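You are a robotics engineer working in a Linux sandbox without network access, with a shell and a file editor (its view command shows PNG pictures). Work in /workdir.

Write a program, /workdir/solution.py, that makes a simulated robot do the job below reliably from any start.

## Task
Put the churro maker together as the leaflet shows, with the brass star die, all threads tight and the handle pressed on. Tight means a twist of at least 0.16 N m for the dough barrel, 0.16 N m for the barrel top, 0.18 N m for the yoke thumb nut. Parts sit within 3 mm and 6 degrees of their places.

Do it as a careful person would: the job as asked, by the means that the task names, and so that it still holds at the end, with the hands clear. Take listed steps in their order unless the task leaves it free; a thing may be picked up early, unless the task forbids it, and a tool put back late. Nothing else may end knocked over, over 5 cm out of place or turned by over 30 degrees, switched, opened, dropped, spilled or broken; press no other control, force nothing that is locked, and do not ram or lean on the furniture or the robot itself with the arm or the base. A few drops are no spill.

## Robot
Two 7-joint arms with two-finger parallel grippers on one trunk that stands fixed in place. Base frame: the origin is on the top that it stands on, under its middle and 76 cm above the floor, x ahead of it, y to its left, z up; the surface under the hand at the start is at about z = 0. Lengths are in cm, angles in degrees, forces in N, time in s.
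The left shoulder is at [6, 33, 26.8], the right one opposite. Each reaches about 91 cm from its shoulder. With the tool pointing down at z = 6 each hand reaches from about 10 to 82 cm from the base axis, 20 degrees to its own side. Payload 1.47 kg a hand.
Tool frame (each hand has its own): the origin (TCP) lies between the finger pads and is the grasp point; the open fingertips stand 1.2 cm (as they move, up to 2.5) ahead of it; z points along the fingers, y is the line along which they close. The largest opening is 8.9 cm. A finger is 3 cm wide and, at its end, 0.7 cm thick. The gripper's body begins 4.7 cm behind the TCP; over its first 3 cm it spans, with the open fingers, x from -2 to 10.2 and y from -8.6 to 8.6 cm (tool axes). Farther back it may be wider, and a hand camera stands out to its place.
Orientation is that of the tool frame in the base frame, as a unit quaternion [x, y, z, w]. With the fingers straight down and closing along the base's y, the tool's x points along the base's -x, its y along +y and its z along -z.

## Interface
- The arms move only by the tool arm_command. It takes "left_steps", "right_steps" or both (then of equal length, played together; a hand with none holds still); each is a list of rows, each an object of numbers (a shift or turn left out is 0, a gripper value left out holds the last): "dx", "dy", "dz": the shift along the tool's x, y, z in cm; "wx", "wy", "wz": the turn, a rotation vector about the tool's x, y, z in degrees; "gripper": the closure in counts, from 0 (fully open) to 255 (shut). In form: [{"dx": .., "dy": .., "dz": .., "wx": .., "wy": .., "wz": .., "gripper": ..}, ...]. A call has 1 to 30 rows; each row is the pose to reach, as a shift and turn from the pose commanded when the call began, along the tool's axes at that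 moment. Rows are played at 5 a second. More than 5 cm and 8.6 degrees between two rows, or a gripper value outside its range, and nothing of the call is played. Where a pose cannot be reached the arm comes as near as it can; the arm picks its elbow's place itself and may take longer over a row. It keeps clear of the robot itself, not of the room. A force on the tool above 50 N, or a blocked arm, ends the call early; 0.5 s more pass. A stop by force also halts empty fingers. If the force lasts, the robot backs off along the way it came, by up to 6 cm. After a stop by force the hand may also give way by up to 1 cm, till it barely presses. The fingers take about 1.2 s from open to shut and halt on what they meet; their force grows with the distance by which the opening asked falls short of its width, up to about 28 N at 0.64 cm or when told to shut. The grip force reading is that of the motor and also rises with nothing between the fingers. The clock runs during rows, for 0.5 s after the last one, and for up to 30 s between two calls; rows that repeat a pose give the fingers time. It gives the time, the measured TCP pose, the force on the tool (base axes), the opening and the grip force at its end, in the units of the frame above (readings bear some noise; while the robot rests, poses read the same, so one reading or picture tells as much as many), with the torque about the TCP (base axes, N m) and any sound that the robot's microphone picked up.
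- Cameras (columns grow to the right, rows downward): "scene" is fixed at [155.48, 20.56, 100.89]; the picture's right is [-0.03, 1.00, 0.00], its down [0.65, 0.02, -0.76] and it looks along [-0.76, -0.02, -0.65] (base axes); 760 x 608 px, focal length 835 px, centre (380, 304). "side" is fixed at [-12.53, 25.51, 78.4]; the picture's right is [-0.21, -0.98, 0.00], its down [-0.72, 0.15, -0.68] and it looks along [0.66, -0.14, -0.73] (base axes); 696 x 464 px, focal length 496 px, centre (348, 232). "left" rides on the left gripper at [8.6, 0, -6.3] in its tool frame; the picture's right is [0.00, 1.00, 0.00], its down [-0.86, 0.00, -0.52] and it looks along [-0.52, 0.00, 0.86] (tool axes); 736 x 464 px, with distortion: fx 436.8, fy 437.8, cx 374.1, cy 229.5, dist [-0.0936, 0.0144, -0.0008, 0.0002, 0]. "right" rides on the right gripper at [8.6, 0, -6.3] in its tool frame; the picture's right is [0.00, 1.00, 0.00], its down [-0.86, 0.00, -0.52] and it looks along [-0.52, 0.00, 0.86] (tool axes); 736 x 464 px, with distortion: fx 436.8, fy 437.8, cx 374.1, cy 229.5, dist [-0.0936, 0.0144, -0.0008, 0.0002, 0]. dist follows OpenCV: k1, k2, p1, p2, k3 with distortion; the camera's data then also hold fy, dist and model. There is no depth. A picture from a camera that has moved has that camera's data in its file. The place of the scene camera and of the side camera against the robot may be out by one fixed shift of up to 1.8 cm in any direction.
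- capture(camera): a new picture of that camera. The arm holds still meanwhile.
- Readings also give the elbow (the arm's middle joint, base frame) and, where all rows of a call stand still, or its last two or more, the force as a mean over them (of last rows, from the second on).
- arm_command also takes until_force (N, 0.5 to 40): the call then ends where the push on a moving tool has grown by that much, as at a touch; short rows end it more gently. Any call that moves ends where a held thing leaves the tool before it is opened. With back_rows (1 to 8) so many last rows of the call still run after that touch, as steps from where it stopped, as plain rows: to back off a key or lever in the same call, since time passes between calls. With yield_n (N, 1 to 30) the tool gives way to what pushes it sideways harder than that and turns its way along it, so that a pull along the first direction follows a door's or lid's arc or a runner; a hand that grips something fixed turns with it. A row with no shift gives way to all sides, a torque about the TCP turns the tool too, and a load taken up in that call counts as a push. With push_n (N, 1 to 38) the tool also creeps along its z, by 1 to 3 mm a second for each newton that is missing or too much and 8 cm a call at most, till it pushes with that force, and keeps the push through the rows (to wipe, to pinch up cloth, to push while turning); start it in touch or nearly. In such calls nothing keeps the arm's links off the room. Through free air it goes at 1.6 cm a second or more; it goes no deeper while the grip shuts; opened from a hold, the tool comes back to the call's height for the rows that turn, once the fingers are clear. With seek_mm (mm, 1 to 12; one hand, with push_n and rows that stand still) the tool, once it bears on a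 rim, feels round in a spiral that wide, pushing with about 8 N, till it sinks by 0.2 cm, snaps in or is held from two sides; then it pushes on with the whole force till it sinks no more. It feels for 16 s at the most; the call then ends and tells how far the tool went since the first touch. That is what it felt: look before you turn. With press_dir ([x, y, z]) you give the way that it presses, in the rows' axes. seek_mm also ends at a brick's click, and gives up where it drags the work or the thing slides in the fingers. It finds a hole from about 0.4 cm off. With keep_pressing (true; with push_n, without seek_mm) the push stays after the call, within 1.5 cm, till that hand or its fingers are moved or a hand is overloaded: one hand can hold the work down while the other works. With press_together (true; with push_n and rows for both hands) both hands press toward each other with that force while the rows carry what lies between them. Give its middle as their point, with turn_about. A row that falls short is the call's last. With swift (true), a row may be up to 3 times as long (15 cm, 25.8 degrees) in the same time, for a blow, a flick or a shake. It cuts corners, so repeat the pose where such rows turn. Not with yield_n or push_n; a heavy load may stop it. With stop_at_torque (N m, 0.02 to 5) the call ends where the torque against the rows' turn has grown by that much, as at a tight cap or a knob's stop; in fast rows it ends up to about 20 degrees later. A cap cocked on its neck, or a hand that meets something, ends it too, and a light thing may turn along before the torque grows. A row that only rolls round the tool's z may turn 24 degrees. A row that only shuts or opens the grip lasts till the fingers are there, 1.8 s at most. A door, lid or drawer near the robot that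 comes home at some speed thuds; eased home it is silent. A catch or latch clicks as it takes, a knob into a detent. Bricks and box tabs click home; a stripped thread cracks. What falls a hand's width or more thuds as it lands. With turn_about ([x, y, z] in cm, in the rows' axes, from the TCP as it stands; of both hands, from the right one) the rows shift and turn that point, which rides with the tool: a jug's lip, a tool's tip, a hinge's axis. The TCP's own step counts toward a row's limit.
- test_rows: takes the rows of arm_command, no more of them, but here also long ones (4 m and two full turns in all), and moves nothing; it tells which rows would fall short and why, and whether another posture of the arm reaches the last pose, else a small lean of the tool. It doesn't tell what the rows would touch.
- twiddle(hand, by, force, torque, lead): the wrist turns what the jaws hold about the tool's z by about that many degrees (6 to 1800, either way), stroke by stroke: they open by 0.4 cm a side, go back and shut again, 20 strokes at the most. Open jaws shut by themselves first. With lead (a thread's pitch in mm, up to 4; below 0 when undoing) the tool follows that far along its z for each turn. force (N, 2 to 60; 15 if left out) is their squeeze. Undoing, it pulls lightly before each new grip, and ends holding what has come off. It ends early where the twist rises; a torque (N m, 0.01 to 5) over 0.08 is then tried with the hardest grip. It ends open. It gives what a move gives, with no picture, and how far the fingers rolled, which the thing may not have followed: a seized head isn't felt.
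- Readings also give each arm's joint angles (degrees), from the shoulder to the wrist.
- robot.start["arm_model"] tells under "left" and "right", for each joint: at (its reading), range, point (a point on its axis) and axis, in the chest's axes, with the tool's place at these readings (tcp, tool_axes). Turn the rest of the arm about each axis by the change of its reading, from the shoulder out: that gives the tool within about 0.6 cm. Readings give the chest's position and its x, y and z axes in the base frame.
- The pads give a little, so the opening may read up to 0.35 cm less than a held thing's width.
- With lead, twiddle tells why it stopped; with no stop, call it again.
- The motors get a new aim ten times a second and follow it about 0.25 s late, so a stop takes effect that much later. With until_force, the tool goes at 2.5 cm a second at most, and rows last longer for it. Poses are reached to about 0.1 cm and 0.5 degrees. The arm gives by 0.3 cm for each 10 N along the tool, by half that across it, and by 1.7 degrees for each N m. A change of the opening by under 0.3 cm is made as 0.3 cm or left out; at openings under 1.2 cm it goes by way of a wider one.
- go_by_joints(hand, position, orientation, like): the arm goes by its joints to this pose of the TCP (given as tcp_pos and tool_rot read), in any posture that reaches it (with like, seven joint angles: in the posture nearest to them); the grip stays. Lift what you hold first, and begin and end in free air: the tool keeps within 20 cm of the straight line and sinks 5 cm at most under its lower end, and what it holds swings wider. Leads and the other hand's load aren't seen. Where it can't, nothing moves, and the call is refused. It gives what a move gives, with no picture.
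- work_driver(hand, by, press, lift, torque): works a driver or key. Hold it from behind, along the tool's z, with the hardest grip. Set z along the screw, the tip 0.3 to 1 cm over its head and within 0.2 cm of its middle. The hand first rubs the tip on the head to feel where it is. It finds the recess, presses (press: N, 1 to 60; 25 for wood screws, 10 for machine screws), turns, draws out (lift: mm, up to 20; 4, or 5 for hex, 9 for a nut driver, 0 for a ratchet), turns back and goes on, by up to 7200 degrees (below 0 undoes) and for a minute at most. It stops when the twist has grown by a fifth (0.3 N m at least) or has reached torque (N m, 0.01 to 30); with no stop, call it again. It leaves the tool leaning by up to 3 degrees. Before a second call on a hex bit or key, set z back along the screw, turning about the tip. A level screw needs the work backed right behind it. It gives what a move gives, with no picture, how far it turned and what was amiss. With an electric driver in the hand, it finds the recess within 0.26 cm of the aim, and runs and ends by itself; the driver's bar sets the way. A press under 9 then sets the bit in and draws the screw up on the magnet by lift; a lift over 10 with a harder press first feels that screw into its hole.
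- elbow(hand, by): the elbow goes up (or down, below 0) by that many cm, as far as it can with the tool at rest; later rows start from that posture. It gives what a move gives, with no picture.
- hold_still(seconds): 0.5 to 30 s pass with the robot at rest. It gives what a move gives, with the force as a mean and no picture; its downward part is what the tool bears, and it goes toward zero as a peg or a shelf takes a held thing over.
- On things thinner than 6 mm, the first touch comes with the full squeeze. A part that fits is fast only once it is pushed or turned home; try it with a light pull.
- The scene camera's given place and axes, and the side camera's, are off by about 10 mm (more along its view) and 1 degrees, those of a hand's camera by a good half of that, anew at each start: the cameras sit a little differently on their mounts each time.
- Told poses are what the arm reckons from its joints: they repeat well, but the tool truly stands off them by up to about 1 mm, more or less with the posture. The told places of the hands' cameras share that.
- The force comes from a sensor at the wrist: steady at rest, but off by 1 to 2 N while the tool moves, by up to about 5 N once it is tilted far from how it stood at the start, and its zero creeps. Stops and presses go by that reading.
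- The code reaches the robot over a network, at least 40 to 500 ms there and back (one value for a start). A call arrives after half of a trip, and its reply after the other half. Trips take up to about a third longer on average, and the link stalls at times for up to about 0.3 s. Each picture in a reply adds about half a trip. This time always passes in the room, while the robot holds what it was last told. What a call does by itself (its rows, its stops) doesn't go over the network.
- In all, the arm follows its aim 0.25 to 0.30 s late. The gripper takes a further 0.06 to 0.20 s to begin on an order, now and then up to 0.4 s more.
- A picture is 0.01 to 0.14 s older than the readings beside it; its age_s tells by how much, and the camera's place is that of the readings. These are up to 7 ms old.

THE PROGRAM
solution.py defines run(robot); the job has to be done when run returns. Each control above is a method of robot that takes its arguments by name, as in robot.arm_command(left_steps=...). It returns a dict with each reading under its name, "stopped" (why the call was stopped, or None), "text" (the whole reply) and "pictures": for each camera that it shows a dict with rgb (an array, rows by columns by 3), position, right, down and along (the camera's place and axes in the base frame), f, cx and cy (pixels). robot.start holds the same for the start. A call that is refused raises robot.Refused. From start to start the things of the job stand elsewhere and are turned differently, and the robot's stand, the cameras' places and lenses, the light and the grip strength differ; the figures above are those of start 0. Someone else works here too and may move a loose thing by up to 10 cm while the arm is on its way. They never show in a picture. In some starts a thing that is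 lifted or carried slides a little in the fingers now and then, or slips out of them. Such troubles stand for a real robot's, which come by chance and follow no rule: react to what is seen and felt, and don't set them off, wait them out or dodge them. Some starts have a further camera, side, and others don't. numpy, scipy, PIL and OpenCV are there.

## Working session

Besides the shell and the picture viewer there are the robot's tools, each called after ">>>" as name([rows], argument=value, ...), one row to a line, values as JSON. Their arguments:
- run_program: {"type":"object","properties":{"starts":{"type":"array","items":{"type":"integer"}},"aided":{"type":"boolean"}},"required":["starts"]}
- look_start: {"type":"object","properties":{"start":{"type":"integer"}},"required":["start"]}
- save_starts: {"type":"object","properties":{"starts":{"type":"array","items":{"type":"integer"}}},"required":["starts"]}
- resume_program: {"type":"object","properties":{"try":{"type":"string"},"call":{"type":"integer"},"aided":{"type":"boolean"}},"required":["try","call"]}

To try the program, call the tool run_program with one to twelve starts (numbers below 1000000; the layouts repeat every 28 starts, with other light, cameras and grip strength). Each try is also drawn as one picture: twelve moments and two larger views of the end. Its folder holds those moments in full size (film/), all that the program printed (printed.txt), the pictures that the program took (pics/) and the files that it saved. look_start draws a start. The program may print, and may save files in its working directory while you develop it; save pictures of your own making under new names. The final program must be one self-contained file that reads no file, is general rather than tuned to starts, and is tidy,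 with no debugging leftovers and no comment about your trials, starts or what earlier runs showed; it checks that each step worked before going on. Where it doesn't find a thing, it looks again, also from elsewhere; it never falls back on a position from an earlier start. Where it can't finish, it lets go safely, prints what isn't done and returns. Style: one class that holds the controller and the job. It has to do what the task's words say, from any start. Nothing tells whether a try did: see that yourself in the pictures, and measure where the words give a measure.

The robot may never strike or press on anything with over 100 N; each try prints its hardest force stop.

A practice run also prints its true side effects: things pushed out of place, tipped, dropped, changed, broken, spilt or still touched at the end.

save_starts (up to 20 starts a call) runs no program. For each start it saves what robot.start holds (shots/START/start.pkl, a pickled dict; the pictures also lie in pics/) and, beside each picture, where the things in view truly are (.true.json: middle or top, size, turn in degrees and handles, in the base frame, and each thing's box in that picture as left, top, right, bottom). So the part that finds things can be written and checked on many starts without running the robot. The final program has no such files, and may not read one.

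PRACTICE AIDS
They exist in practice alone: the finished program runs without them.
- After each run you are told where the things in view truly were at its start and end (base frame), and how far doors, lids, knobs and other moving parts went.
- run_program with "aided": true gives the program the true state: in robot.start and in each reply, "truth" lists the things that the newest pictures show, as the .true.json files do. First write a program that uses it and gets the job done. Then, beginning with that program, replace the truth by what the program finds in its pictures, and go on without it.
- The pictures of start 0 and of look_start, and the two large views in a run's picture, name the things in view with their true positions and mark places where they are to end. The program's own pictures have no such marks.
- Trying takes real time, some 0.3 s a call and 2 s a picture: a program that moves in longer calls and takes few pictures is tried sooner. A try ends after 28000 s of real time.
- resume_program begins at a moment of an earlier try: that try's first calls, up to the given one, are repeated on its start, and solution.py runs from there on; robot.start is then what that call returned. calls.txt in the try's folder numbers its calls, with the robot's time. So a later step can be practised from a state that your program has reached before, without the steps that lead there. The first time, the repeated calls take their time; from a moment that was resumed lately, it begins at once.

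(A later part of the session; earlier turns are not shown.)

```bash
cd /workdir; cat src/d_vision.py src/e_find.py
```

```text
# ---------------------------------------------------------------- seeing

DIRECTIONS = 8
SURE, LIKELY = 0.48, 0.33    # scores of a fit


def make_view(picture, mount=None, fingers=()):
    """A picture ready for use; mount is the shared correction to a hand camera's told place."""
    told = np.eye(4)
    told[:3] = np.c_[picture["right"], picture["down"], picture["along"], picture["position"]]
    image = cv2.GaussianBlur(np.asarray(picture["rgb"], np.float32), (0, 0), 0.7)
    dist = picture.get("dist")
    return Record(image=image, size=np.array(image.shape[1::-1]), told=told, fingers=list(fingers), maps={},
                  mount=np.eye(4) if mount is None else mount,
                  focal=np.array([picture["f"], picture.get("fy") or picture["f"]]),
                  middle=np.array([picture["cx"], picture["cy"]]), dist=np.zeros(5) if dist is None else dist)


def eye_of(view):
    return view.told @ view.mount


def project(view, points):
    """Pixels of points in the base frame; those far outside the picture land far outside, too."""
    eye = eye_of(view)
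    local = (points - eye[:3, 3]) @ eye[:3, :3]
    x, y = np.clip(local[..., :2] / np.maximum(local[..., 2:], 1e-3), -1.4, 1.4).T
    k1, k2, p1, p2, k3 = view.dist
    r2 = x * x + y * y
    gain = 1 + r2 * (k1 + r2 * (k2 + r2 * k3)) + 2 * (p1 * y + p2 * x)
    return np.array([x * gain + p2 * r2, y * gain + p1 * r2]).T * view.focal + view.middle


def in_picture(view, pixels, border=4):
    return ((pixels > border) & (pixels < view.size - 1 - border)).all(-1)


def hidden(eye, points, screens):
    """Which points lie behind any of the (solid, pose) pairs."""
    behind = np.zeros(len(points), bool)
    rays, lengths = unit(points - eye), norm(points - eye)
    for solid, pose in screens:
        offset = apply(pose, solid.centre) - eye
        near = ~behind & ((rays @ offset) ** 2 > offset @ offset - solid.radius ** 2)
        if near.any():
            reach, _ = cast(solid, (eye - pose[:3, 3]) @ pose[:3, :3], rays[near] @ pose[:3, :3], 0.02)
            behind[near] = reach < lengths[near]
    return behind


def sees(view, points, screens=()):
    shown = in_picture(view, project(view, points))
    shown[shown] = ~hidden(eye_of(view)[:3, 3], points[shown], view.fingers + list(screens))
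    return shown


def colour_maps(view):
    """For each of the models' colours, how well each pixel matches it (0 to 255)."""
    if "colours" not in view.maps:
        hue, sat, value = cv2.split(cv2.cvtColor(cv2.blur(view.image, (3, 3)) / 255, cv2.COLOR_RGB2HSV))
        hue = wrap(hue)
        view.maps["colours"] = (255 * np.array([
            ramp(abs(hue + 150), 45, 25) * ramp(sat, 0.05, 0.2) * ramp(value, 0.05, 0.15),
            ramp(abs(hue), 15, 9) * ramp(sat, 0.4, 0.6) * ramp(value, 0.2, 0.35),
            ramp(hue + 45 * sat, 62, 70) * ramp(hue, 100, 70) * ramp(sat, 0.2, 0.35),
            ramp(sat, 0.42, 0.28) * ramp(value, 0.35, 0.6),
            ramp(sat, 0.52, 0.25) * ramp(value, 0.1, 0.3),
            ramp(abs(hue - 23), 8, 4) * ramp(sat + 0.45 * value, 0.8, 0.93),
            ramp(abs(hue - 35), 11, 7) * ramp(sat, 0.25, 0.4) * ramp(value, 0.3, 0.5),
            ramp(value, 0.5, 0.2)])).astype(np.uint8)
    return view.maps["colours"]


def search_maps(view, level):
    """Edge strength by direction, then the colour maps, all shrunk by the factor level."""
    if "edges" not in view.maps:
        gx, gy = (cv2.Sobel(view.image, -1, *order, scale=1 / 8) for order in ((1, 0), (0, 1)))
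        xx, yy, xy = (cv2.blur(np.einsum("ijk,ijk->ij", a, b), (3, 3)) for a, b in ((gx, gx), (gy, gy), (gx, gy)))
        size = np.hypot(xx - yy, 2 * xy) + 1e-6
        strength = np.sqrt(size)
        strength = np.maximum(strength - 0.8 * cv2.blur(strength, (7, 7)), 0) / (view.image.max(2) + 40)
        strength = 255 * strength / (strength + 0.015)
        view.maps["edges"] = np.array([
            strength * np.maximum(((xx - yy) * np.cos(a) + 2 * xy * np.sin(a)) / size, 0) ** 2
            for a in np.arange(DIRECTIONS, dtype=np.float32) * 2 * np.pi / DIRECTIONS]).astype(np.uint8)
    if level not in view.maps:
        spread = np.ones((level | 1, level | 1), np.uint8)
        layers = [cv2.dilate(m, spread) for m in view.maps["edges"]] + list(colour_maps(view))
        view.maps[level] = np.array([cv2.blur(m, spread.shape)[::level, ::level] for m in layers])
    return view.maps[level]


def trace(solid, pose, view, screens=(), most=400):
    """The solid's edges as the view shows them: points, pixels and the directions across them."""
    eye = eye_of(view)[:3, 3]
    local = (eye - pose[:3, 3]) @ pose[:3, :3]
    x, radius, z = solid.walls.T
    bearing = np.arctan2(local[1], local[0] - x)
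    half = np.arccos(np.minimum(radius / (np.hypot(local[0] - x, local[1]) + 1e-9), 1))
    edges = np.vstack([solid.edges] + [
        np.array([x + radius * np.cos(a), radius * np.sin(a), z, 0 * z, 0 * z, 1 + 0 * z]).T[half > 0]
        for a in (bearing - half, bearing + half)])
    edges = edges[~hidden(local, edges[:, :3], [(solid, np.eye(4))])]
    edges = edges[::len(edges) // most + 1]
    points, along = apply(pose, edges[:, :3]), edges[:, 3:] @ pose[:3, :3].T
    pixels = project(view, points)
    shown = in_picture(view, pixels) & ~hidden(eye, points, view.fingers + list(screens))
    points, along, pixels = points[shown], along[shown], pixels[shown]
    tangent = unit(project(view, points + 0.01 * along) - pixels)
    across = np.cross(unit(points - eye), along)
    return Record(points=points, pixels=pixels, normal=tangent[:, ::-1] * [-1, 1], across=unit(across),
                  weight=norm(across), share=shown.sum() / max(len(shown), 1))


def flanks(solid, pose, view, edges, by):
    """Pixels to both sides of the edges, the model's colour there, and whether they lie on it."""
    eye = eye_of(view)[:3, 3]
    sides = np.array([-by, by])[:, None, None]
    rays = unit(unit(edges.points - eye) + sides / view.focal[0] * edges.across).reshape(-1, 3)
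    reach, colour = cast(solid, (eye - pose[:3, 3]) @ pose[:3, :3], rays @ pose[:3, :3])
    on, colour = np.isfinite(reach).reshape(2, -1), colour.reshape(2, -1)
    return edges.pixels + sides * edges.normal, np.where(on, colour, colour[::-1]), on


def nearest_edges(view, edges, reach):
    """How many pixels across each model edge the picture has one, and how clear that is."""
    steps = np.arange(-reach - 1, reach + 1.01, 0.5)
    line = edges.pixels[:, None] + steps[:, None] * edges.normal[:, None]
    aside = 1.5 * edges.normal[:, None, ::-1] * [1, -1]
    strips = [cv2.remap(view.image, (line + k * aside).astype(np.float32), None, cv2.INTER_LINEAR,
                        borderMode=cv2.BORDER_REPLICATE) for k in (-1, 0, 1)]
    mean = sum(strips) / 3
    rise = norm(mean[:, 2:] - mean[:, :-2])
    before, peak, after = rise[:, :-2], rise[:, 1:-1], rise[:, 2:]
    askew = norm(strips[2] - strips[0])[:, 2:-2] / 3
    contrast = np.maximum(peak - 1.5 * askew, 0) / (mean[:, 2:-2].max(2) + 40)
    clear = (peak > before) * (peak >= after) * contrast ** 2 / (contrast ** 2 + 0.03 ** 2)
    liking = clear * contrast ** 0.25 * np.exp(-(steps[2:-2] / reach) ** 2)
    best = np.arange(len(line)), liking.argmax(1)
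    bend = np.minimum(before[best] - 2 * peak[best] + after[best], -1e-6)
    return steps[2:-2][best[1]] + np.clip((before[best] - after[best]) / bend / 4, -0.5, 0.5), clear[best]


def edge_equations(solid, pose, view, reach, screens=()):
    """Weighted equations that draw the model's edges onto the picture's.

    The columns are: shift and turn of the solid about its centre (base axes), shift and turn of the
    camera (its own axes), and the miss.
    """
    edges = trace(solid, pose, view, screens, 150 if reach > 2 else 400)
    if len(edges.points) < 8:
        return np.zeros((0, 13))
    miss, clear = nearest_edges(view, edges, reach)
    gain = ((project(view, edges.points + 0.01 * edges.across) - edges.pixels) * edges.normal).sum(1) / 0.01
    rate, eye = edges.across * gain[:, None], eye_of(view)
    weight = np.sqrt(edges.weight * clear / (1 + (miss / max(0.6, reach / 3)) ** 2)) / max(1.5, reach)
    return weight[:, None] * np.c_[
        rate, np.radians(np.cross(edges.points - apply(pose, solid.centre), rate)),
        -rate @ eye[:3, :3], -np.radians(np.cross(edges.points - eye[:3, 3], rate)) @ eye[:3, :3], miss]


def refine(solid, pose, views, slack, reaches=(8, 5, 3, 2, 2), screens=(), mount=None):
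    """Fits a pose to the views' edges, and with it a camera's mount if one is given.

    slack tells how far the pose may stray: three shifts and three turns.
    """
    prior = pose
    hold = np.diag(1 / np.r_[slack, np.full(6, 1e-4 if mount is None else 0.5)])
    for reach in reaches:
        centre = apply(pose, solid.centre)
        strayed = np.r_[centre - apply(prior, solid.centre), turn_of(pose @ inverse(prior)),
                        np.zeros(6) if mount is None else np.r_[mount[:3, 3], turn_of(mount)]]
        rows = [np.c_[hold, -hold @ strayed]]
        for view in views:
            rows.append(edge_equations(solid, pose, view, reach, screens))
            rows[-1][:, 6:12] *= view.mount is mount
        rows = np.vstack(rows)
        change = np.linalg.solve(rows[:, :12].T @ rows[:, :12], rows[:, :12].T @ rows[:, 12])
        pose = shift(centre + change[:3]) @ turn(change[3:6]) @ shift(-centre) @ pose
        if mount is not None:
            mount[:] = mount @ shift(change[6:9]) @ turn(change[9:])
    return pose


def agreement(solid, pose, view, screens=(), blur=1.0):
    """How much of the solid the view shows, and how well its edges and its colours agree there."""
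    edges = trace(solid, pose, view, screens, 200)
    if len(edges.points) < 8:
        return 0.0, 0.0, 0.0
    miss, clear = nearest_edges(view, edges, 2 * blur)
    pixels, colour, on = flanks(solid, pose, view, edges, 2.5)
    column, row = np.rint(pixels).astype(int).transpose(2, 0, 1)
    match = colour_maps(view)[colour, row, column] / 255
    rim = on[0] != on[1]
    shape = np.average(clear * np.exp(-0.5 * (miss / blur) ** 2), weights=edges.weight * (1 + 2 * rim) + 1e-9)
    tint = (match * on).sum() / max(on.sum(), 1) - 0.5 * (match * ~on * rim).sum() / max(rim.sum(), 1)
    return edges.share ** 2, shape, tint


def score(solid, pose, views, screens=(), blur=1.0, doubt=0.5):
    """How sure it is, from 0 to 1, that the views show the solid in this pose."""
    share, shape, tint = np.array([agreement(solid, pose, view, screens, blur) for view in views]).reshape(-1, 3).T
    evidence = share.sum() + doubt
    return share @ shape / evidence * (0.3 + 0.7 * ramp(share @ tint / evidence, 0, 0.25))


def merit(solid, pose, views, screens=(), blur=1.0, doubt=0.5):
    """Ranks poses of one solid: of two that agree alike, the one that explains more edges is better."""
    extent = sum(trace(solid, pose, view, screens, 9999).weight.sum() for view in views)
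    return score(solid, pose, views, screens, blur, doubt) * extent ** 0.3


def scan(solid, pose, view, reach):
    """Slides the solid level by up to reach cm: the best match, and the pose that gives it."""
    centre = apply(pose, solid.centre)
    pixel, *beside = project(view, centre + np.array([0 * X, X, Y]))
    slope = (np.array(beside) - pixel).T
    scale = np.linalg.norm(slope, 2)
    level = int(np.clip(round(scale * max(0.12, solid.radius / 25)), 1, 8))
    edges = trace(solid, pose, view, most=90)
    if edges.share < 0.3:
        return 0.0, pose
    pixels, colour, on = flanks(solid, pose, view, edges, 1.5 + level)
    rim = on[0] != on[1]
    direction = np.rint(heading(edges.normal) * DIRECTIONS / 180).astype(int) % DIRECTIONS
    shape = edges.weight * (1 + 2 * rim)
    tint = on / max(on.sum(), 1) - 0.7 * ~on * rim / max(rim.sum(), 1)
    weights = np.r_[0.7 * shape / shape.sum(), 0.3 * tint.ravel()].astype(np.float32)
    layers = np.r_[direction, DIRECTIONS + colour.ravel()][weights != 0]
    cells = np.rint(np.vstack([edges.pixels, *pixels]) / level).astype(int)[weights != 0]
    span = int(reach * scale / level) + 1
    maps = search_maps(view, level)
    low, high = cells.min(0) - span, cells.max(0) + span + 1
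    before, after = np.maximum(-low, 0), np.maximum(high - maps.shape[:0:-1], 0)
    patch = np.pad(maps[:, low[1] + before[1]:high[1], low[0] + before[0]:high[0]],
                   [(0, 0), (before[1], after[1]), (before[0], after[0])], constant_values=40)
    column, row = (cells - cells.min(0)).T
    windows = sliding_window_view(patch, (2 * span + 1,) * 2, axis=(1, 2))[layers, row, column]
    match = np.einsum("i,ijk->jk", weights[weights != 0], windows) / 255
    offset = (np.array(np.unravel_index(match.argmax(), match.shape))[::-1] - span) * level
    return match.max(), shift(np.r_[np.linalg.lstsq(slope, offset)[0], 0]) @ pose


def likely_places(kind, views, middle, span):
    """Where, within span of middle, the views best show a patch of the kind's colour and size."""
    step = kind.size / 4
    ticks = np.arange(-span - 2 * kind.size, span + 2 * kind.size, step)
    grid = np.stack(np.meshgrid(middle[0] + ticks, middle[1] + ticks, kind.floors[0]), -1)[:, :, 0]
    grid[..., 2] += np.mean([apply(rest_pose(kind.solid, rest, 0 * Z), kind.spot)[2] for rest in kind.usual])
    total, seen = np.zeros(grid.shape[:2], np.float32), np.full(grid.shape[:2], 1.0, np.float32)
    for view in views:
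        shown = sees(view, grid.reshape(-1, 3)).reshape(seen.shape)
        total += shown * cv2.remap(colour_maps(view)[kind.colour], project(view, grid).astype(np.float32), None,
                                   cv2.INTER_LINEAR)
        seen += shown
    patch = cv2.GaussianBlur(total / seen, (0, 0), 2.6) - 0.9 * cv2.GaussianBlur(total / seen, (0, 0), 6)
    peaks = (patch == cv2.dilate(patch, np.ones((7, 7)))) & (patch > 3) & (norm((grid - middle)[..., :2]) < span)
    return grid[peaks][np.argsort(-patch[peaks])]


def rest_pose(solid, rest, ground):
    """The pose, turned by rest, in which the solid lies on the point ground with its centre above it."""
    centre = apply(rest, solid.centre)
    return shift(ground - [centre[0], centre[1], apply(rest, solid.cloud)[:, 2].min()]) @ rest


def best_views(views, point, radius, count, screens=()):
    """The views that show the surroundings of a point whole, large and from above."""
    around = point + radius * np.array([0 * X, X, -X, Y, -Y])
    worth = []
    for view in views:
        sight = eye_of(view)[:3, 3] - point
        shown = sees(view, around).mean() ** 2 * sees(view, around[:1] + Z, screens)[0]
        worth.append(shown * (1 + unit(sight)[2]) * view.focal[0] / norm(sight))
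    return [views[i] for i in np.argsort(worth)[::-1][:count] if worth[i] > 0.3 * max(worth)]


def fit_at(kind, views, place, turns, blur):
    """The pose, from among the turns, that best explains the views around a place."""
    solid, guesses, fits = kind.solid, [], []
    for view, rest in product(views[:2 if len(turns) < 45 else 1], turns):
        pose = rest_pose(solid, rest, kind.floors[0] * Z)
        pose = shift((place - apply(pose, kind.spot)) * FLAT) @ pose
        guesses.append(scan(solid, pose, view, 2 + 0.8 * kind.size) + (view,))
    guesses.sort(key=lambda guess: -guess[0])
    tilts = [tuple(guess[1][2, :3].round(2)) for guess in guesses]
    for i, (_, pose, view) in enumerate(guesses):
        if i < 3 or tilts[i] not in tilts[:i]:
            pose = refine(solid, pose, [view], kind.slack, (5, 3))
            sight = eye_of(view)[:3, 3] - apply(pose, solid.centre)
            lowest = apply(pose, solid.cloud)[:, 2].min()
            pose = max((shift(sight / sight[2] * (floor - lowest)) @ pose for floor in kind.floors),
                       key=lambda slid: score(solid, slid, views, blur=2.5))
            fits.append(refine(solid, pose, views, kind.slack, (8, 5, 3)))
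    return max(fits, key=lambda fit: merit(solid, fit, views, blur=1.5 * blur))


def overlaps(solid, pose, others):
    return clearance(apply(pose, solid.filling)[None], 0.0, others)[0] < -0.6


def fallen(solid, pose, others):
    """The pose in which a solid that sinks straight down first meets something."""
    poses = np.array([shift(-depth * Z) @ pose for depth in np.arange(0, 50, 0.15)])
    return poses[np.argmax(clearance(apply(poses, solid.filling), 0.0, others) < -0.02)]


def search(kind, views, middle, span, screens=(), turns=None, tries=20, wanted=1, blur=1.0):
    """Poses in which the views may show a thing of this kind, with their scores, the best first."""
    solid, found = kind.solid, []
    for place in likely_places(kind, views, middle, span):
        taken = [(solid, pose) for sureness, pose in found if sureness > SURE]
        if len(taken) >= wanted or not tries:
            break
        chosen = best_views(views, place, solid.radius, 4, screens)
        if not chosen or clearance(place[None, None], 0.0, taken)[0] < 0.3 * kind.size:
            continue
        tries -= 1
        pose = fit_at(kind, chosen, place, turns or kind.usual, blur)
        centre = apply(pose, solid.centre)
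        chosen = best_views(views, centre, solid.radius, 6)
        pose = refine(solid, pose, chosen, kind.slack, (5, 3, 2, 2), screens)
        sureness = score(solid, pose, chosen, screens, blur) * (0.5 if overlaps(solid, pose, screens) else 1)
        apart = [norm(apply(other, solid.centre) - centre) > kind.size for _, other in found]
        if all(far or sureness > fit[0] for far, fit in zip(apart, found)):
            found = [fit for far, fit in zip(apart, found) if far] + [(sureness, pose)]
    return sorted(found, key=lambda fit: -fit[0])


def best_fit(solid, guesses, views, screens=(), favour=1.05):
    """The score and pose of the best fit from (pose, slack) guesses; the first one is favoured."""
    poses = [refine(solid, pose, views, slack, (10, 6, 4, 3, 2, 2), screens) for pose, slack in guesses]
    best = max(poses, key=lambda pose: merit(solid, pose, views, screens, 1.5, 0.05) * favour ** (pose is poses[0]))
    return score(solid, best, views, screens, 1.5, 0.05), best


def fit_mount(mount, views, poses, screens):
    """Sets a camera's mount so that the stand's poses, each from one view alone, become one."""
    points = STAND.cloud[::20]
    poses = [pose @ turn(180 * (pose[:, 0] @ poses[0][:, 0] < 0) * Z) for pose in poses]
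    seen = np.array([project(view, apply(pose, points)) for view, pose in zip(views, poses)])

    def placed(values):
        mount[:] = shift(values[:3]) @ turn(values[3:6])
        return shift([*values[6:8], 0]) @ turn(values[8] * Z)

    def misses(values):
        places = apply(placed(values), points)
        return np.r_[2 * values[:6], np.ravel([project(view, places) for view in views] - seen)]

    first = np.r_[np.zeros(6), poses[0][:2, 3], heading(poses[0][:, 0])]
    pose = placed(least_squares(misses, first, loss="soft_l1").x)
    return refine(STAND, pose, views, LEVEL, screens=screens, mount=mount)
```

```bash
cd /workdir; cat src/a_geometry.py; cat dev/u.py dev/rec.py dev/trace.py dev/build.sh dev/sum.sh dev/lg.sh dev/m.py dev/ed.py
```

```text
"""Puts the churro maker together as its leaflet shows.

Every thing is modelled as a few tubes and boxes. The same models serve to find the things in the
pictures, to plan grasps and ways that keep clear, and to check each step.
Lengths are in cm and angles in degrees; poses are 4 x 4 matrices in the base frame.
"""
from contextlib import suppress
from copy import copy
from functools import lru_cache
from itertools import product
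from types import SimpleNamespace as Record

import cv2
import numpy as np
from numpy.lib.stride_tricks import sliding_window_view
from scipy.optimize import least_squares
from scipy.spatial import Delaunay
from scipy.spatial.transform import Rotation

X, Y, Z = np.eye(3)
FLAT = X + Y
BLUE, RED, BRASS, WHITE, STEEL, ORANGE, WOOD, DARK = range(8)


# ---------------------------------------------------------------- poses and solids

def norm(v):
    return np.linalg.norm(v, axis=-1)


def unit(v):
    return v / (norm(v)[..., None] + 1e-12)


def ramp(value, zero, one):
    return np.clip((value - zero) / (one - zero), 0, 1)


def shift(by):
    pose = np.eye(4)
    pose[:3, 3] = by
    return pose


def turn(vector):
    pose = np.eye(4)
    pose[:3, :3] = cv2.Rodrigues(np.radians(vector, dtype=float))[0]
    return pose


def turn_of(pose):
    return Rotation.from_matrix(pose[..., :3, :3]).as_rotvec(degrees=True)


def inverse(pose):
    return np.linalg.inv(pose)


def apply(pose, points):
    """Carries points by one pose, or by each of a stack of poses."""
    if pose.ndim == 2:
        return points @ pose[:3, :3].T + pose[:3, 3]
    return points @ pose[:, :3, :3].transpose(0, 2, 1) + pose[:, None, :3, 3]


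def angle_between(a, b):
    return np.degrees(np.arccos(np.clip((unit(a) * unit(b)).sum(-1), -1, 1)))


def heading(v):
    return np.degrees(np.arctan2(v[..., 1], v[..., 0]))


def wrap(angle, period=360):
    return (angle + period / 2) % period - period / 2


def tilt_of(pose):
    return angle_between(pose[..., :3, 2], Z)


def turned(pose, vector, point):
    """The pose turned about a point, both given in the base frame."""
    return shift(point) @ turn(vector) @ shift(-point) @ pose


def levelled(pose, point=0 * Z):
    """The pose set upright about one of its own points."""
    return turned(pose, unit(np.cross(pose[:3, 2], Z)) * tilt_of(pose), apply(pose, point))


def disc(middle, radius, step):
    """A grid of points on the table around middle."""
    ticks = np.arange(-(radius // step), radius // step + 1) * step
    offsets = np.array(list(product(ticks, ticks, [0])))
    return middle * FLAT + offsets[norm(offsets) <= radius]


def tube(inner, outer, bottom, top, colour, x=0.0):
    return x, inner, outer, bottom, top, colour


def box(x, y, z, colour):
    return x[0], y[0], z[0], x[1], y[1], z[1], colour


def distance(solid, points):
    """Signed distance from a solid to points given in its own frame."""
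    near = np.full(points.shape[:-1], np.inf)
    for x, inner, outer, bottom, top, _ in solid.tubes:
        radius = np.hypot(points[..., 0] - x, points[..., 1])
        across = np.maximum(radius - outer, inner - radius) if inner else radius - outer
        along = np.maximum(points[..., 2] - top, bottom - points[..., 2])
        outside = np.hypot(np.maximum(across, 0), np.maximum(along, 0))
        near = np.minimum(near, outside + np.minimum(np.maximum(across, along), 0))
    for corners in solid.boxes:
        beyond = np.maximum(corners[:3] - points, points - corners[3:6])
        near = np.minimum(near, norm(np.maximum(beyond, 0)) + np.minimum(beyond.max(-1), 0))
    return near


def cast(solid, eye, rays, skin=0.0):
    """How far each unit ray goes till it meets the solid, shrunk by skin, and the colour there."""
    rays = np.where(abs(rays) < 1e-9, 1e-9, rays)
    hits = []
    if len(solid.tubes):
        x, inner, outer, bottom, top, _ = solid.tubes.T[:, :, None]
        low, high = (bottom + skin - eye[2]) / rays[:, 2], (top - skin - eye[2]) / rays[:, 2]
        flat = rays[:, 0] ** 2 + rays[:, 1] ** 2
        nearest = -((eye[0] - x) * rays[:, 0] + eye[1] * rays[:, 1]) / flat
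        miss = (eye[0] - x) ** 2 + eye[1] ** 2 - flat * nearest ** 2
        wall = np.sqrt(np.maximum((outer - skin) ** 2 - miss, 0) / flat)
        bore = np.sqrt(np.maximum((inner + skin * (inner > 0)) ** 2 - miss, 0) / flat)
        enter = np.maximum(np.minimum(low, high), nearest - wall)
        enter = np.where(abs(enter - nearest) < bore, nearest + bore, enter)
        leave = np.minimum(np.maximum(low, high), nearest + wall)
        hits.append(np.where((enter < leave) & (enter > 0), enter, np.inf))
    if len(solid.boxes):
        low = (solid.boxes[:, :3, None] + skin - eye[:, None]) / rays.T
        high = (solid.boxes[:, 3:6, None] - skin - eye[:, None]) / rays.T
        enter, leave = np.minimum(low, high).max(1), np.maximum(low, high).min(1)
        hits.append(np.where((enter < leave) & (enter > 0), enter, np.inf))
    hits = np.vstack(hits)
    return hits.min(0), solid.colours[hits.argmin(0)]


def bare_solid(tubes=(), boxes=()):
    tubes, boxes = np.array(tubes, float).reshape(-1, 6), np.array(boxes, float).reshape(-1, 7)
    return Record(tubes=tubes, boxes=boxes, colours=np.r_[tubes[:, 5], boxes[:, 6]].astype(int),
                  centre=np.zeros(3), radius=np.inf)


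def make_solid(tubes=(), boxes=(), step=0.3):
    """A solid with points along its edges and round walls."""
    def line(a, b):
        count = max(int(norm(b - a) / step), 1)
        share = (np.arange(count)[:, None] + 0.5) / count
        return np.c_[a + share * (b - a), np.tile(unit(b - a), (count, 1))]

    solid = bare_solid(tubes, boxes)
    edges, walls = [], []
    for x, inner, outer, bottom, top, _ in solid.tubes:
        for radius, z in product([r for r in (inner, outer) if r], (bottom, top)):
            a = np.linspace(0, 2 * np.pi, max(int(2 * np.pi * radius / step), 10), endpoint=False)
            edges.append(np.c_[x + radius * np.cos(a), radius * np.sin(a), z + 0 * a,
                               -np.sin(a), np.cos(a), 0 * a])
        walls += [(x, outer, z) for z in np.arange(bottom + step / 2, top - step / 3, step)]
    for corners in solid.boxes:
        for a, axis in product(product(*corners[:6].reshape(2, 3).T), range(3)):
            if a[axis] == corners[axis]:
                edges.append(line(np.array(a), np.where(np.arange(3) == axis, corners[3:6], a)))
    edges = np.unique(np.vstack(edges).round(4), axis=0)
    solid.cloud = edges[:, :3]
    # A true edge has material in one or in three of the four quarters around it.
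    up = np.where(abs(edges[:, 5:]) > 0.9, X, Z)
    side = np.cross(edges[:, 3:], up)
    filled = sum(distance(solid, edges[:, :3] + 0.02 * (i * up + j * side)) < 0
                 for i, j in product((-1, 1), repeat=2))
    solid.edges = edges[filled % 2 == 1]
    solid.walls = np.array(walls).reshape(-1, 3)
    solid.centre = (solid.cloud.min(0) + solid.cloud.max(0)).round(1) / 2
    solid.radius = norm(solid.cloud - solid.centre).max()
    solid.height = solid.cloud[:, 2].max()
    solid.filling = filling_of(solid, max(0.7, 2 * step))
    return solid


def filling_of(solid, step):
    """Points all through a solid, at most step apart."""
    def ticks(low, high):
        return np.linspace(low, high, int(np.ceil((high - low) / step)) + 1)

    points = [point for corners in solid.boxes for point in product(*map(ticks, corners[:3], corners[3:6]))]
    for x, inner, outer, bottom, top, _ in solid.tubes:
        for radius, z in product(np.arange(outer, inner, -step), ticks(bottom, top)):
            angles = ticks(0, 2 * np.pi * radius)[1:] / radius
            points += [(x + radius * np.cos(a), radius * np.sin(a), z) for a in angles]
    return np.array(points)


def clearance(centres, radii, obstacles):
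    """The least gap, up to 5 cm, between each set of balls (N x M x 3) and the (solid, pose) pairs."""
    gaps = np.full(centres.shape[:2], 5.0)
    radii = np.broadcast_to(radii, gaps.shape)
    for solid, pose in obstacles:
        offset = centres - apply(pose, solid.centre)
        near = np.einsum("nmk,nmk->nm", offset, offset) < (solid.radius + radii + 5) ** 2
        if near.any():
            gap = distance(solid, apply(inverse(pose), centres[near])) - radii[near]
            gaps[near] = np.minimum(gaps[near], gap)
    return gaps.min(1)

import os,sys; os.chdir('/workdir'); sys.path.insert(0,'/workdir/dev')
os.environ.setdefault('OMP_NUM_THREADS','1'); os.environ.setdefault('OPENBLAS_NUM_THREADS','1')
import glob
_src=''.join(open(f).read() for f in sorted(glob.glob('src/[a-z]_*.py')))
if not os.path.exists('dev/sol.py') or open('dev/sol.py').read()!=_src: open('dev/sol.py','w').write(_src)
import sol; from sol import *
import pickle,json,time
from tab import truth; from mont import mont
cv2.setNumThreads(1)
np.set_printoptions(precision=2,suppress=True,linewidth=190)
def start(s): return pickle.load(open(f'shots/{s}/start.pkl','rb'))
def bgr(v): return np.ascontiguousarray(v.image[...,::-1].astype(np.uint8))
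def dots(im,uv,c=(0,255,0),r=14):
    for a in uv: cv2.circle(im,(int(a[0]*16),int(a[1]*16)),r,c,-1,cv2.LINE_AA,4)
    return im
def zoom(v,solid,pose,text='',screens=(),W=400,pad=12):
    uv=trace(solid,pose,v,screens).pixels; al=project(v,apply(pose,solid.cloud)).clip(0,v.size)
    c=(al.min(0)+al.max(0))/2; S=W/2/((al.max(0)-al.min(0)).max()/2+pad)
    im=cv2.warpAffine(bgr(v),np.array([[S,0,W/2-S*c[0]],[0,S,W/2-S*c[1]]]),(W,W),flags=cv2.INTER_CUBIC)
    dots(im,(uv-c)*S+W/2); cv2.putText(im,text,(3,16),0,.55,(0,0,0),3); cv2.putText(im,text,(3,16),0,.55,(0,255,255)); return im
TN={'stand':'churro maker stand','leaflet':'churro maker leaflet','plain die':'plain die','drip saucer':'drip saucer','yoke':'two-armed yoke','thumb nut':'yoke thumb nut','star die':'star die','gasket':'die gasket','barrel':'dough barrel','plunger':'dough plunger','barrel top':'barrel top','handle':'cross handle','board':' board'}
def near_truth(T,name,pose):
    c=apply(pose,KINDS[name].solid.centre); L=[t for t in T if t['name'].endswith(TN[name])]
    if not L: return None,np.full(3,np.nan)
    t=min(L,key=lambda t:norm(c-t['centre'])); return t,c-t['centre']
def records(run):
    L=[]
    for f in sorted(glob.glob(f'runs/{run}/rec*.pkl')): L+=pickle.load(open(f,'rb'))
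    return L
def unpack(o): return dict(o,pictures={k:dict(p,rgb=cv2.imdecode(p['rgb'],1)) for k,p in o['pictures'].items()})
def tool_of(o,h):
    T=shift(o[h+'_tcp_pos']); T[:3,:3]=Rotation.from_quat(o[h+'_tool_rot']).as_matrix(); return T
def load(run,mounts=None,only=None):
    mounts={h:np.eye(4) for h in HANDS} if mounts is None else mounts; V=[]; T={}
    for n,(name,k,o) in enumerate(records(run)):
        if isinstance(o,str): continue
        if 'left_tcp_pos' in o: st=o
        for t in o.get('truth') or []: T[(t['name'],tuple(t['centre']))]=t
        if name=='capture' and (only is None or n in only):
            h=k['camera']; p=unpack(o)['pictures'][h]
            v=make_view(p,mounts[h],[(finger_solid(st[h+'_opening']),tool_of(st,h))]) if h in HANDS else make_view(p)
            v.hand=h; v.n=n; v.truth=o.get('truth'); v.state=st; V.append(v)
    return V,list(T.values()),mounts
def label(im,t): cv2.putText(im,t,(3,22),0,.8,(0,0,0),4); cv2.putText(im,t,(3,22),0,.8,(0,255,0),2); return im
def true_pose(t,name):
    s=KINDS[name].solid
    return shift(np.array(t['centre'])-t['size'][2]/2*Z)@turn(t['yaw']*Z)
def tiles(ims,cols,out='v/a.png'):
    while len(ims)%cols: ims.append(np.zeros_like(ims[0]))
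    cv2.imwrite(out,np.vstack([np.hstack(ims[i:i+cols]) for i in range(0,len(ims),cols)]))
def events(run,what=None,upto=10**9,frm=0):
    """(state, views since the previous state) for each traced event; things as Records, solids list"""
    V=[];n=0;E=[]
    for f in sorted(glob.glob(f'runs/{run}/rec*.pkl')):
      for name,k,o in pickle.load(open(f,'rb')):
        if name=='state':
            if (what is None or k['what'] in what) and k['n']>=frm:
                e=Record(**k); e.things=[Record(**dict(t,kind=KINDS[t['kind']])) for t in k['things']]; e.raw=[x for x in V[-8:]]; e.fix=[(HOLDERS[i][0],p) for i,p in k['fixtures']]; e.st=st; E.append(e)
            continue
        n+=k.get('n0',0) if name=='start' else 1
        if n>upto: return E
        if isinstance(o,str): continue
        if 'left_tcp_pos' in o: st={a:b for a,b in o.items() if a!='pictures'}
        if name=='capture' and k['camera'] in HANDS: V.append((n,k['camera'],o,st))
    return E
def views_of(e,count=3):
    R=[]
    for n,h,o,st in e.raw[-count:]:
        v=make_view(unpack(o)['pictures'][h],e.mounts[h],[(finger_solid(st[h+'_opening']),tool_of(st,h))]); v.n=n; v.truth=o.get('truth'); v.state=st; v.hand=h; R.append(v)
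    return R
def screens_of(e,t): return e.fix+[(o.kind.hull,o.pose) for o in e.things if o is not t and not o.lost]
def subject(e):
    V=views_of(e); p=np.mean([(v.fingers[0][1]@shift(11*Z))[:3,3] for v in V],0)
    return min([t for t in e.things if not t.fitted and t.kind.slack is LOOSE],key=lambda t:norm((apply(t.pose,t.kind.solid.centre)-p)[:2])),V
def ev(s,n):
    d=pickle.load(open(f'/tmp/i_{s}_{n}.pkl','rb')); e=Record(**d); e.things=[Record(**dict(t,kind=KINDS[t['kind']])) for t in d['things']]; e.fix=[(HOLDERS[i][0],p) for i,p in d['fixtures']]; return e
def ctl(e,s=0):
    from mock import Mock
    r=Mock(s%28); c=ChurroAssembler(r); c.things=e.things; c.stand=e.things[0]; c.fixtures+=e.fix; c.unseen_height=0.; c.hand=e.hand; c.state=e.st; c.mounts=e.mounts; return c
def last_state(run,upto=10**9):
    S=None
    for f in sorted(glob.glob(f'runs/{run}/rec*.pkl')):
        for name,k,o in pickle.load(open(f,'rb')):
            if name=='state':
                if k['n']<=upto: S=dict(k,st=st)
            elif not isinstance(o,str) and 'left_tcp_pos' in o: st={a:b for a,b in o.items() if a!='pictures'}
    return S
def cached(run,upto=10**9):
    f=f'/tmp/s_{run}_{upto}.pkl'
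    if not os.path.exists(f): pickle.dump(last_state(run,upto),open(f,'wb'))
    d=pickle.load(open(f,'rb')); e=Record(**d); e.things=[Record(**dict(t,kind=KINDS[t['kind']])) for t in d['things']]; e.fix=[(HOLDERS[i][0],p) for i,p in d['fixtures']]
    return ctl(e,int(run.split('start')[1]))
def why(c,t):
    name=t.kind.name; G,C=grasps_of(name); print(name,t.pose[:3,[0,2,3]].T.ravel()); f=lambda:(C+c.grasp_costs(t,t.pose,LIFT)).min()
    for c.hand in HANDS:
        s=f'  {c.hand} {f():.1f}'; al=c.things
        if np.isinf(f()):
            c.things=[t]; s+=f' alone {f():.1f}'
            for o in al*bool(np.isfinite(f())):
                c.things=[x for x in al if x is not o]; v=f(); s+=f' -{o.kind.name} {v:.1f}'*bool(np.isfinite(v))
        c.things=al; print(s)
    c.hand='left'; print('  spots',np.array(c.free_spots(t)).round().tolist())


# ======================= DEV HARNESS (not part of the program)
import pickle as _pk, sys as _sys, time as _time, traceback as _tb
class Recorder:
    def __init__(s,robot):
        s.robot=robot; s.start=robot.start; s.Refused=robot.Refused; s.log=[('start',{},s.pack(robot.start))]; s.truth={}; s.upd(robot.start); s.t0=_time.time(); s.clock=0; s.part=0; s.size=0; s.n=0
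    def upd(s,o):
        T={}
        for t in o.get('truth') or []: T.setdefault(t['name'],[]).append(t)
        s.truth.update(T)
    def pack(s,o):
        o=dict(o); o['pictures']={k:dict(p,rgb=cv2.imencode('.png',np.ascontiguousarray(p['rgb']))[1]) for k,p in (o.get('pictures') or {}).items()}; return o
    def __getattr__(s,name):
        def call(**k):
            s.n+=1
            try: o=getattr(s.robot,name)(**k)
            except s.Refused as e: s.log.append((name,k,str(e))); print(f'  #{s.n} REFUSED',name,e); raise
            s.log.append((name,k,s.pack(o))); s.upd(o); s.clock=o.get('clock',s.clock)
            if name=='capture':
                s.size+=1; print(f'  #{s.n} capture',k['camera'])
                if s.size>=35: s.save()
            else:
                h=k.get('hand') or ('left' if 'left_steps' in k else 'right'); heard=[l for l in o['text'].split('\n') if 'heard' in l or 'short' in l]
                print(f"  #{s.n} {name[:3]} {h[0]} t{s.clock:.0f} p{o[h+'_tcp_pos']} q{[round(a) for a in o[h+'_joint angles']]} F{o[h+'_contact_force']} Tz{o[h+'_torque'][2]} w{o[h+'_opening']}/{o[h+'_finger_force']}".replace(', ',','),(o['stopped'] or '')[:32],*heard)
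            return o
        return call
    def save(s):
        _pk.dump(s.log,open(f'rec{s.part:02d}.pkl','wb')); s.log=[]; s.part+=1; s.size=0
def recorded(fn):
    def run(robot):
        np.set_printoptions(precision=2,suppress=True,linewidth=190)
        out=_sys.stdout; _sys.stdout=open('log.txt','w',buffering=1); r=Recorder(robot)
        try: fn(r)
        except Exception: _tb.print_exc(file=_sys.stdout)
        finally:
            r.save(); print('END sim',round(r.clock),'real',round(_time.time()-r.t0),'cpu',round(_time.process_time()),'calls',r.n); _sys.stdout.close(); _sys.stdout=out
            print(''.join([l[:130] for l in open('log.txt') if l[0] not in ' @X' and 'in place' not in l][-2:]))
    return run
_TN={'stand':'churro maker stand','leaflet':'churro maker leaflet','plain die':'plain die','drip saucer':'drip saucer','yoke':'two-armed yoke','thumb nut':'yoke thumb nut','star die':'star die','gasket':'die gasket','barrel':'dough barrel','plunger':'dough plunger','barrel top':'barrel top','handle':'cross handle','board':' board'}
def _err(c,kind,pose):
    L=[t for n,l in c.robot.truth.items() if n.endswith(_TN[kind.name]) for t in l]; p=apply(pose,kind.solid.centre); s=f'{kind.name} at{p} tilt{tilt_of(pose):.1f}'
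    if c.stand and norm((pose-c.stand.pose)[:2,3])<10: s+=f' rel{(inverse(c.stand.pose)@pose)[:3,3]}'
    if not L: return s
    t=min(L,key=lambda t:norm(p-t['centre'])); return s+f" err{p-t['centre']} ttilt{t['tilt']}"
_S=[]
def _hook():
    C=ChurroAssembler; G=globals()
    def wrapm(name,after):
        f=getattr(C,name)
        def g(c,*a,**k):
            n=len(_S); r=f(c,*a,**k); t=after(c,r,*a)
            print(f'@{c.robot.n} t{c.robot.clock:.0f} {name}:',t,np.array(_S[n:][:12]))
            c.robot.log.append(('state',dict(what=name,n=c.robot.n,hand=c.hand,mounts={h:m.copy() for h,m in c.mounts.items()},held=c.held and(c.held.thing.kind.name,c.held.pose.copy()),fixtures=[([h[0] for h in HOLDERS].index(s) if False else next(i for i,h in enumerate(HOLDERS) if h[0] is s),p) for s,p in c.fixtures[3:]],things=[dict(vars(t),kind=t.kind.name,pose=t.pose.copy()) for t in c.things]),''))
            return r
        setattr(C,name,g)
    def wrapf(name,get):
        f=G[name]
        def g(*a,**k): r=f(*a,**k); _S.append(get(r)); return r
        G[name]=g
    wrapf('best_fit',lambda r:r[0]); wrapf('search',lambda r:r[0][0] if r else -1)
    wrapm('survey',lambda c,r:f'fix{len(c.fixtures)-3} '+''.join(f'\n S {_err(c,t.kind,t.pose)} {"LOST"*bool(t.lost)}' for t in c.things)+f'\n S {np.array(_S[-42:-24])}')
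    wrapm('calibrate_closely',lambda c,r,*v:f'{c.mounts[c.hand][:3,3]} {turn_of(c.mounts[c.hand])} '+_err(c,c.stand.kind,c.stand.pose))
    wrapm('inspect',lambda c,r,t:f'={r:.2f} '+_err(c,t.kind,t.pose)+' LOST'*bool(t.lost))
    wrapm('seek',lambda c,r,t,s:f'{s} '+_err(c,t.kind,t.pose)+' LOST'*bool(t.lost))
    wrapm('plan',lambda c,r,t,*s:'NONE' if np.isinf(r.cost) else f'{r.hand} cost{r.cost:.2f} lean{180-tilt_of(r.grasp):.0f}/{180-tilt_of(t.pose@r.grasp):.0f} g{r.grasp[:3,3]} {"seat" if r.goal.is_seat else r.goal.pose[:3,3]}')
    wrapm('reach_for',lambda c,r,t,*a:_err(c,t.kind,t.pose))
    wrapm('refit_held',lambda c,r,v:f'{c.held.pose[:3,3]} ax{np.degrees(c.held.pose[:2,2])} '+_err(c,c.held.thing.kind,c.tool@c.held.pose))
    wrapm('line_up',lambda c,r,s,*a:f'seat{r[:2,3]} off{(r-c.seat(s,0))[:2,3]}')
    wrapm('insert',lambda c,r,s,*a:f'{r} z{(c.tool@c.held.pose)[2,3]:.2f}')
    wrapm('screw',lambda c,r,t,s:t.fast); wrapm('press_on',lambda c,r,t,s:t.fast); wrapm('centre_on',lambda c,r,t,s:''); wrapm('put_down',lambda c,r,p:''); wrapm('recover',lambda c,r:''); wrapm('do_step',lambda c,r,*s:'')
_hook()
run=recorded(run)
#!/bin/bash
# build.sh [extra dev files...] -> solution.py ; always also writes dev/sol.py (pure program, importable)
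cd /workdir; cat src/[a-z]_*.py > dev/sol.py; cat dev/sol.py "$@" > solution.py; python3 -c "import ast;ast.parse(open('solution.py').read())"; wc -l solution.py
#!/bin/bash
for d in /workdir/runs/$1*; do echo -n "${d##*start}: "; awk '{ if (match($0,/^ *[#@][0-9]+/)) n=substr($1,2)+0 } /^Trying|^Giving|^Traceback|REFUSED/{ s=$0; sub(/Trying again: (the )?/,"",s); sub(/ out of the fingers/,"",s); sub(/Not fitted.*/,"",s); if (s!=l) printf "%d %s ",n,substr(s,1,60); else printf "+ "; l=s } /heard/{ s=$0; sub(/.*heard: /,"",s); printf "(%d %s) ",n,substr(s,1,5) } /put_down:/{printf "%d down ",n} /LOST/&&!/^ S/{printf "%d LOST ",n} /insert: False/{printf "%d NOINS ",n} /screw: False/{printf "%d NOSCREW ",n} /press_on/{printf "%d press ",n}' $d/log.txt; echo; done
#!/bin/bash
# lg.sh run from to [c]: compact log between call numbers; c = with calls
awk -v a=$2 -v b=$3 -v c=$4 '{ if (match($0,/^ *[#@][0-9]+/)) {n=substr($1,2)+0}; if (n>=a && n<=b && (c || $1!~/^#/) && $0!~/capture|^ S|^  *0\./) print }' /workdir/runs/$1/log.txt | sed -E 's/ +/ /g; s/\[ /[/g; s/ \]/]/g; s/\(left hand\)|\(right hand\)//; s/ q\[[^]]*\]//; s/ \[\]$//; s/([^0-9])0\./\1./g; s/ t[0-9]+ / /; s/stopped in//' | cut -c1-150 | sed -E "s/ at\[[^]]*\]//; s/ tilt.0 / /; s/ ttilt0//; s/refit_held/held/" | grep -vE "do_step|recover|reach_for|in place" | uniq -f1
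from mock import *
import traceback
C=pickle.load(open('dev/cal.pkl','rb'))
def things_of(s):
    f=f'dev/th{s}.pkl'
    if not os.path.exists(f):
        V,T,M=load(f'009_start{s}',C[s][0]); S=V[0]; V=[v for v in V if v.hand=='left']
        c=ChurroAssembler(Mock(s%28)); c.robot.capture=lambda camera:dict(pictures=unpack(records(f'009_start{s}')[5][2])['pictures']); c.robot.start['pictures'].pop('side',0)
        def circle(p,a):
            for v in V: v.mount=c.mounts['left']
            return V[:3] if a>25 else V[-3:]
        c.circle=circle; c.scout=lambda p,m:V[3:-3] if m==3 else []
        t0=time.time(); c.survey(); print(s,'survey',round(time.time()-t0),'holders',len(c.fixtures)-3,[round(10*norm(near_truth(T,t.kind.name,t.pose)[1])) for t in c.things])
        pickle.dump(([(t.kind.name,t.pose) for t in c.things],c.fixtures),open(f,'wb'))
    return pickle.load(open(f,'rb'))
L={s:things_of(s) for s in map(int,sys.argv[1:])}
sol.best_fit=lambda so,g,v,scr=(),**k:(.6,g[0][0]); sol.refine=lambda so,p,*a,**k:p; sol.search=lambda *a,**k:[]; sol.agreement=lambda *a,**k:(1,1,1)
class M2(Mock):
    def reply(s,*a):
        o=Mock.reply(s,*a)
        for h in HANDS:
            o[h+'_opening']=max(o[h+'_opening'],s.width); o[h+'_torque']=[0,0,.3*(s.w[h]<s.width)]
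        return o
    def arm_command(s,**k):
        o=Mock.arm_command(s,**k)
        if 'stop_at_torque' in k and (k.get('left_steps') or k['right_steps'])[0]['wz']<5: o['stopped']='torque'
        return o
class A(ChurroAssembler):
    def calibrate(c): c.mounts[c.hand]=np.eye(4)
    def calibrate_closely(c,v): pass
    def survey(c): pass
    def put_down(c,p): t=c.held.thing; super().put_down(p); t.pose=p
    def press_on(c,t,s): c.sounds.append('snap'); super().press_on(t,s)
    def do_step(c,st,t): c.robot.width=BANDS[st.name][0].width; super().do_step(st,t)
    def pick(c,t,st,r):
        c.robot.width=r.grip.width; out.append(f'{st.name[-6:]}:{r.hand[0]}{r.cost:.1f} {180-tilt_of(r.grasp):.0f}/{180-tilt_of(t.pose@r.grasp):.0f}{"" if r.goal.is_seat else "*"}'); super().pick(t,st,r)
sol.print=lambda t:'in place' in t or out.append(t[:90])
for s in L:
    out=[]; r=M2(s%28); r.width=0; c=A(r); c.unseen_height=0.; c.mounts['left']=np.eye(4); t0=time.time()
    for n,p in L[s][0]: c.add_thing(n,p)
    c.stand=c.things[0]; c.fixtures=L[s][1]
    for c.hand in HANDS[::-1]: c.park()
    c.run(); print(s,f'sim{r.clock:.0f} cpu{time.time()-t0:.0f}',' | '.join(out[:18]))
import glob
def rep(old,new,count=1):
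    hits=[f for f in sorted(glob.glob('/workdir/src/*.py')) if old in open(f).read()]
    n=sum(open(f).read().count(old) for f in hits)
    if n!=count: print('!! MATCHES',n,'for',old[:70].strip()); return
    for f in hits: s=open(f).read(); open(f,'w').write(s.replace(old,new))
def redef(text):
    """replace the function/method of the same name"""
    import re
    text=text.strip('\n')+'\n'; ind,name=re.match(r'( *)def (\w+)',text).groups()
    for f in sorted(glob.glob('/workdir/src/*.py')):
        s=open(f).read(); m=re.search(rf'^{ind}def {name}\(.*\n(?:\n*{ind} .*\n)*',s,re.M)
        if m: open(f,'w').write(s[:m.start()]+text+s[m.end():]); return
    print('!! NO DEF',name)
```

```bash
cd /workdir; free -m; nproc; ls runs | tail -14; ls -la runs/019_start87 | head -20; tail -25 runs/019_start87/log.txt | cut -c1-220; cat runs/019_start87/printed.txt | tail; tail -5 runs/019_start87/calls.txt; cat /sys/fs/cgroup/memory.max 2>/dev/null; cat /sys/fs/cgroup/memory.events 2>/dev/null; df -h /workdir | tail -1
```

```text
               total        used        free      shared  buff/cache   available
Mem:            3984         375        3060          13         783        3608
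Swap:              0           0           0
2
017_start29
018_start29
019_start100
019_start103
019_start105
019_start106
019_start109
019_start110
019_start111
019_start84
019_start87
019_start88
019_start96
019_start97
total 1556
drwxr-xr-x  4 agent agent    4096 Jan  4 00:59 .
drwxr-xr-x 53 agent agent    4096 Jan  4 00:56 ..
-rw-r--r--  1 agent agent     890 Jan  1  1970 calls.txt
drwxr-xr-x  2 agent agent    4096 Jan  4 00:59 film
-rw-r--r--  1 agent agent 1462352 Jan  1  1970 film.png
-rw-r--r--  1 agent agent    4149 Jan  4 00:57 log.txt
drwxr-xr-x  2 agent agent    4096 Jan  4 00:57 pics
-rw-r--r--  1 agent agent       0 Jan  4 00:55 printed.txt
-rw-r--r--  1 agent agent   96333 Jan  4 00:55 solution.py
@38 t63 calibrate_closely: [-0.16 -0.43  0.5 ] [ 0.1   0.18 -0.63] stand at[51.5  16.    4.34] tilt0.0 rel[0. 0. 0.] err[-0.    0.   -0.06] ttilt0 []
  #39 go_ l t80 p[51.5,15.96,14.04] q[20,9,1,121,0,50,115] F[0.4,-0.1,0.2] Tz0.01 w8.89/0.1 
  #40 capture left
  #41 go_ l t84 p[51.5,16.02,13.96] q[16,9,5,121,-1,50,1] F[-0.1,0.1,-0.1] Tz0.01 w8.89/0.1 
  #42 capture left
  #43 go_ l t88 p[51.47,16.03,13.96] q[17,9,3,121,-1,50,-115] F[0.2,-0.1,-0.1] Tz0.0 w8.89/0.1 
  #44 capture left
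@44 t88 calibrate_closely: [-0.14 -0.6   0.43] [-0.27 -0.01 -0.14] stand at[51.48 16.01  4.34] tilt0.0 rel[0. 0. 0.] err[-0.02  0.01 -0.06] ttilt0 []
@44 t88 survey: fix4 
 S stand at[51.48 16.01  4.34] tilt0.0 rel[0. 0. 0.] err[-0.02  0.01 -0.06] ttilt0 
 S leaflet at[38.75 44.14 13.44] tilt60.0 err[ 1.35 -1.66  0.14] ttilt0 
 S board at[71.58 29.37  0.37] tilt0.1 err[-0.02 -0.03 -0.33] ttilt0 
 S board at[29.35 -1.01  0.4 ] tilt0.1 err[-0.05 -0.01 -0.8 ] ttilt0 
 S gasket at[25.94 -4.73  1.84] tilt0.4 err[ 0.04 -0.03 -0.06] ttilt0 
 S barrel top at[79.32 29.41  1.97] tilt0.7 err[ 0.02  0.01 -0.03] ttilt0 
 S drip saucer at[34.06  1.12  1.75] tilt0.3 err[0.06 0.02 0.05] ttilt0 
 S star die at[ 22.19 -15.07   1.59] tilt0.5 err[-0.01  0.03 -0.01] ttilt0 
 S plain die at[39.88 -6.99  2.61] tilt0.3 err[-0.02  0.01  0.01] ttilt0 
 S handle at[86.43 22.86  2.11] tilt0.7 err[0.03 0.06 0.11] ttilt0 
 S thumb nut at[71.67 22.6   1.97] tilt3.8 err[ 0.07 -0.1  -0.03] ttilt0 
 S thumb nut at[52.9  37.53  1.19] tilt66.3 err[0.1  0.03 0.09] ttilt66 
 S plunger at[74.59 45.67  7.18] tilt0.2 err[-0.01 -0.03 -0.12] ttilt0 
 S yoke at[16.    6.99  1.69] tilt0.0 err[ 0.   -0.01 -0.11] ttilt0 
 S barrel at[62.07 34.86  6.33] tilt0.5 err[-0.03 -0.04 -0.07] ttilt0 
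 S [0.66 0.36 0.63 0.46 0.73 0.52 0.53 0.17 0.57 0.69 0.72 0.73 0.7  0.66 0.74 0.66 0.68 0.46] [0.53 0.54 0.43 0.66 0.36 0.63 0.46 0.73 0.52 0.53 0.17 0.57]
40 80.4 s capture
41 83.9 s go_by_joints
42 84.2 s capture
43 87.7 s go_by_joints
44 87.9 s capture
/dev/vda        252G  6.3G   75G   8% /
```

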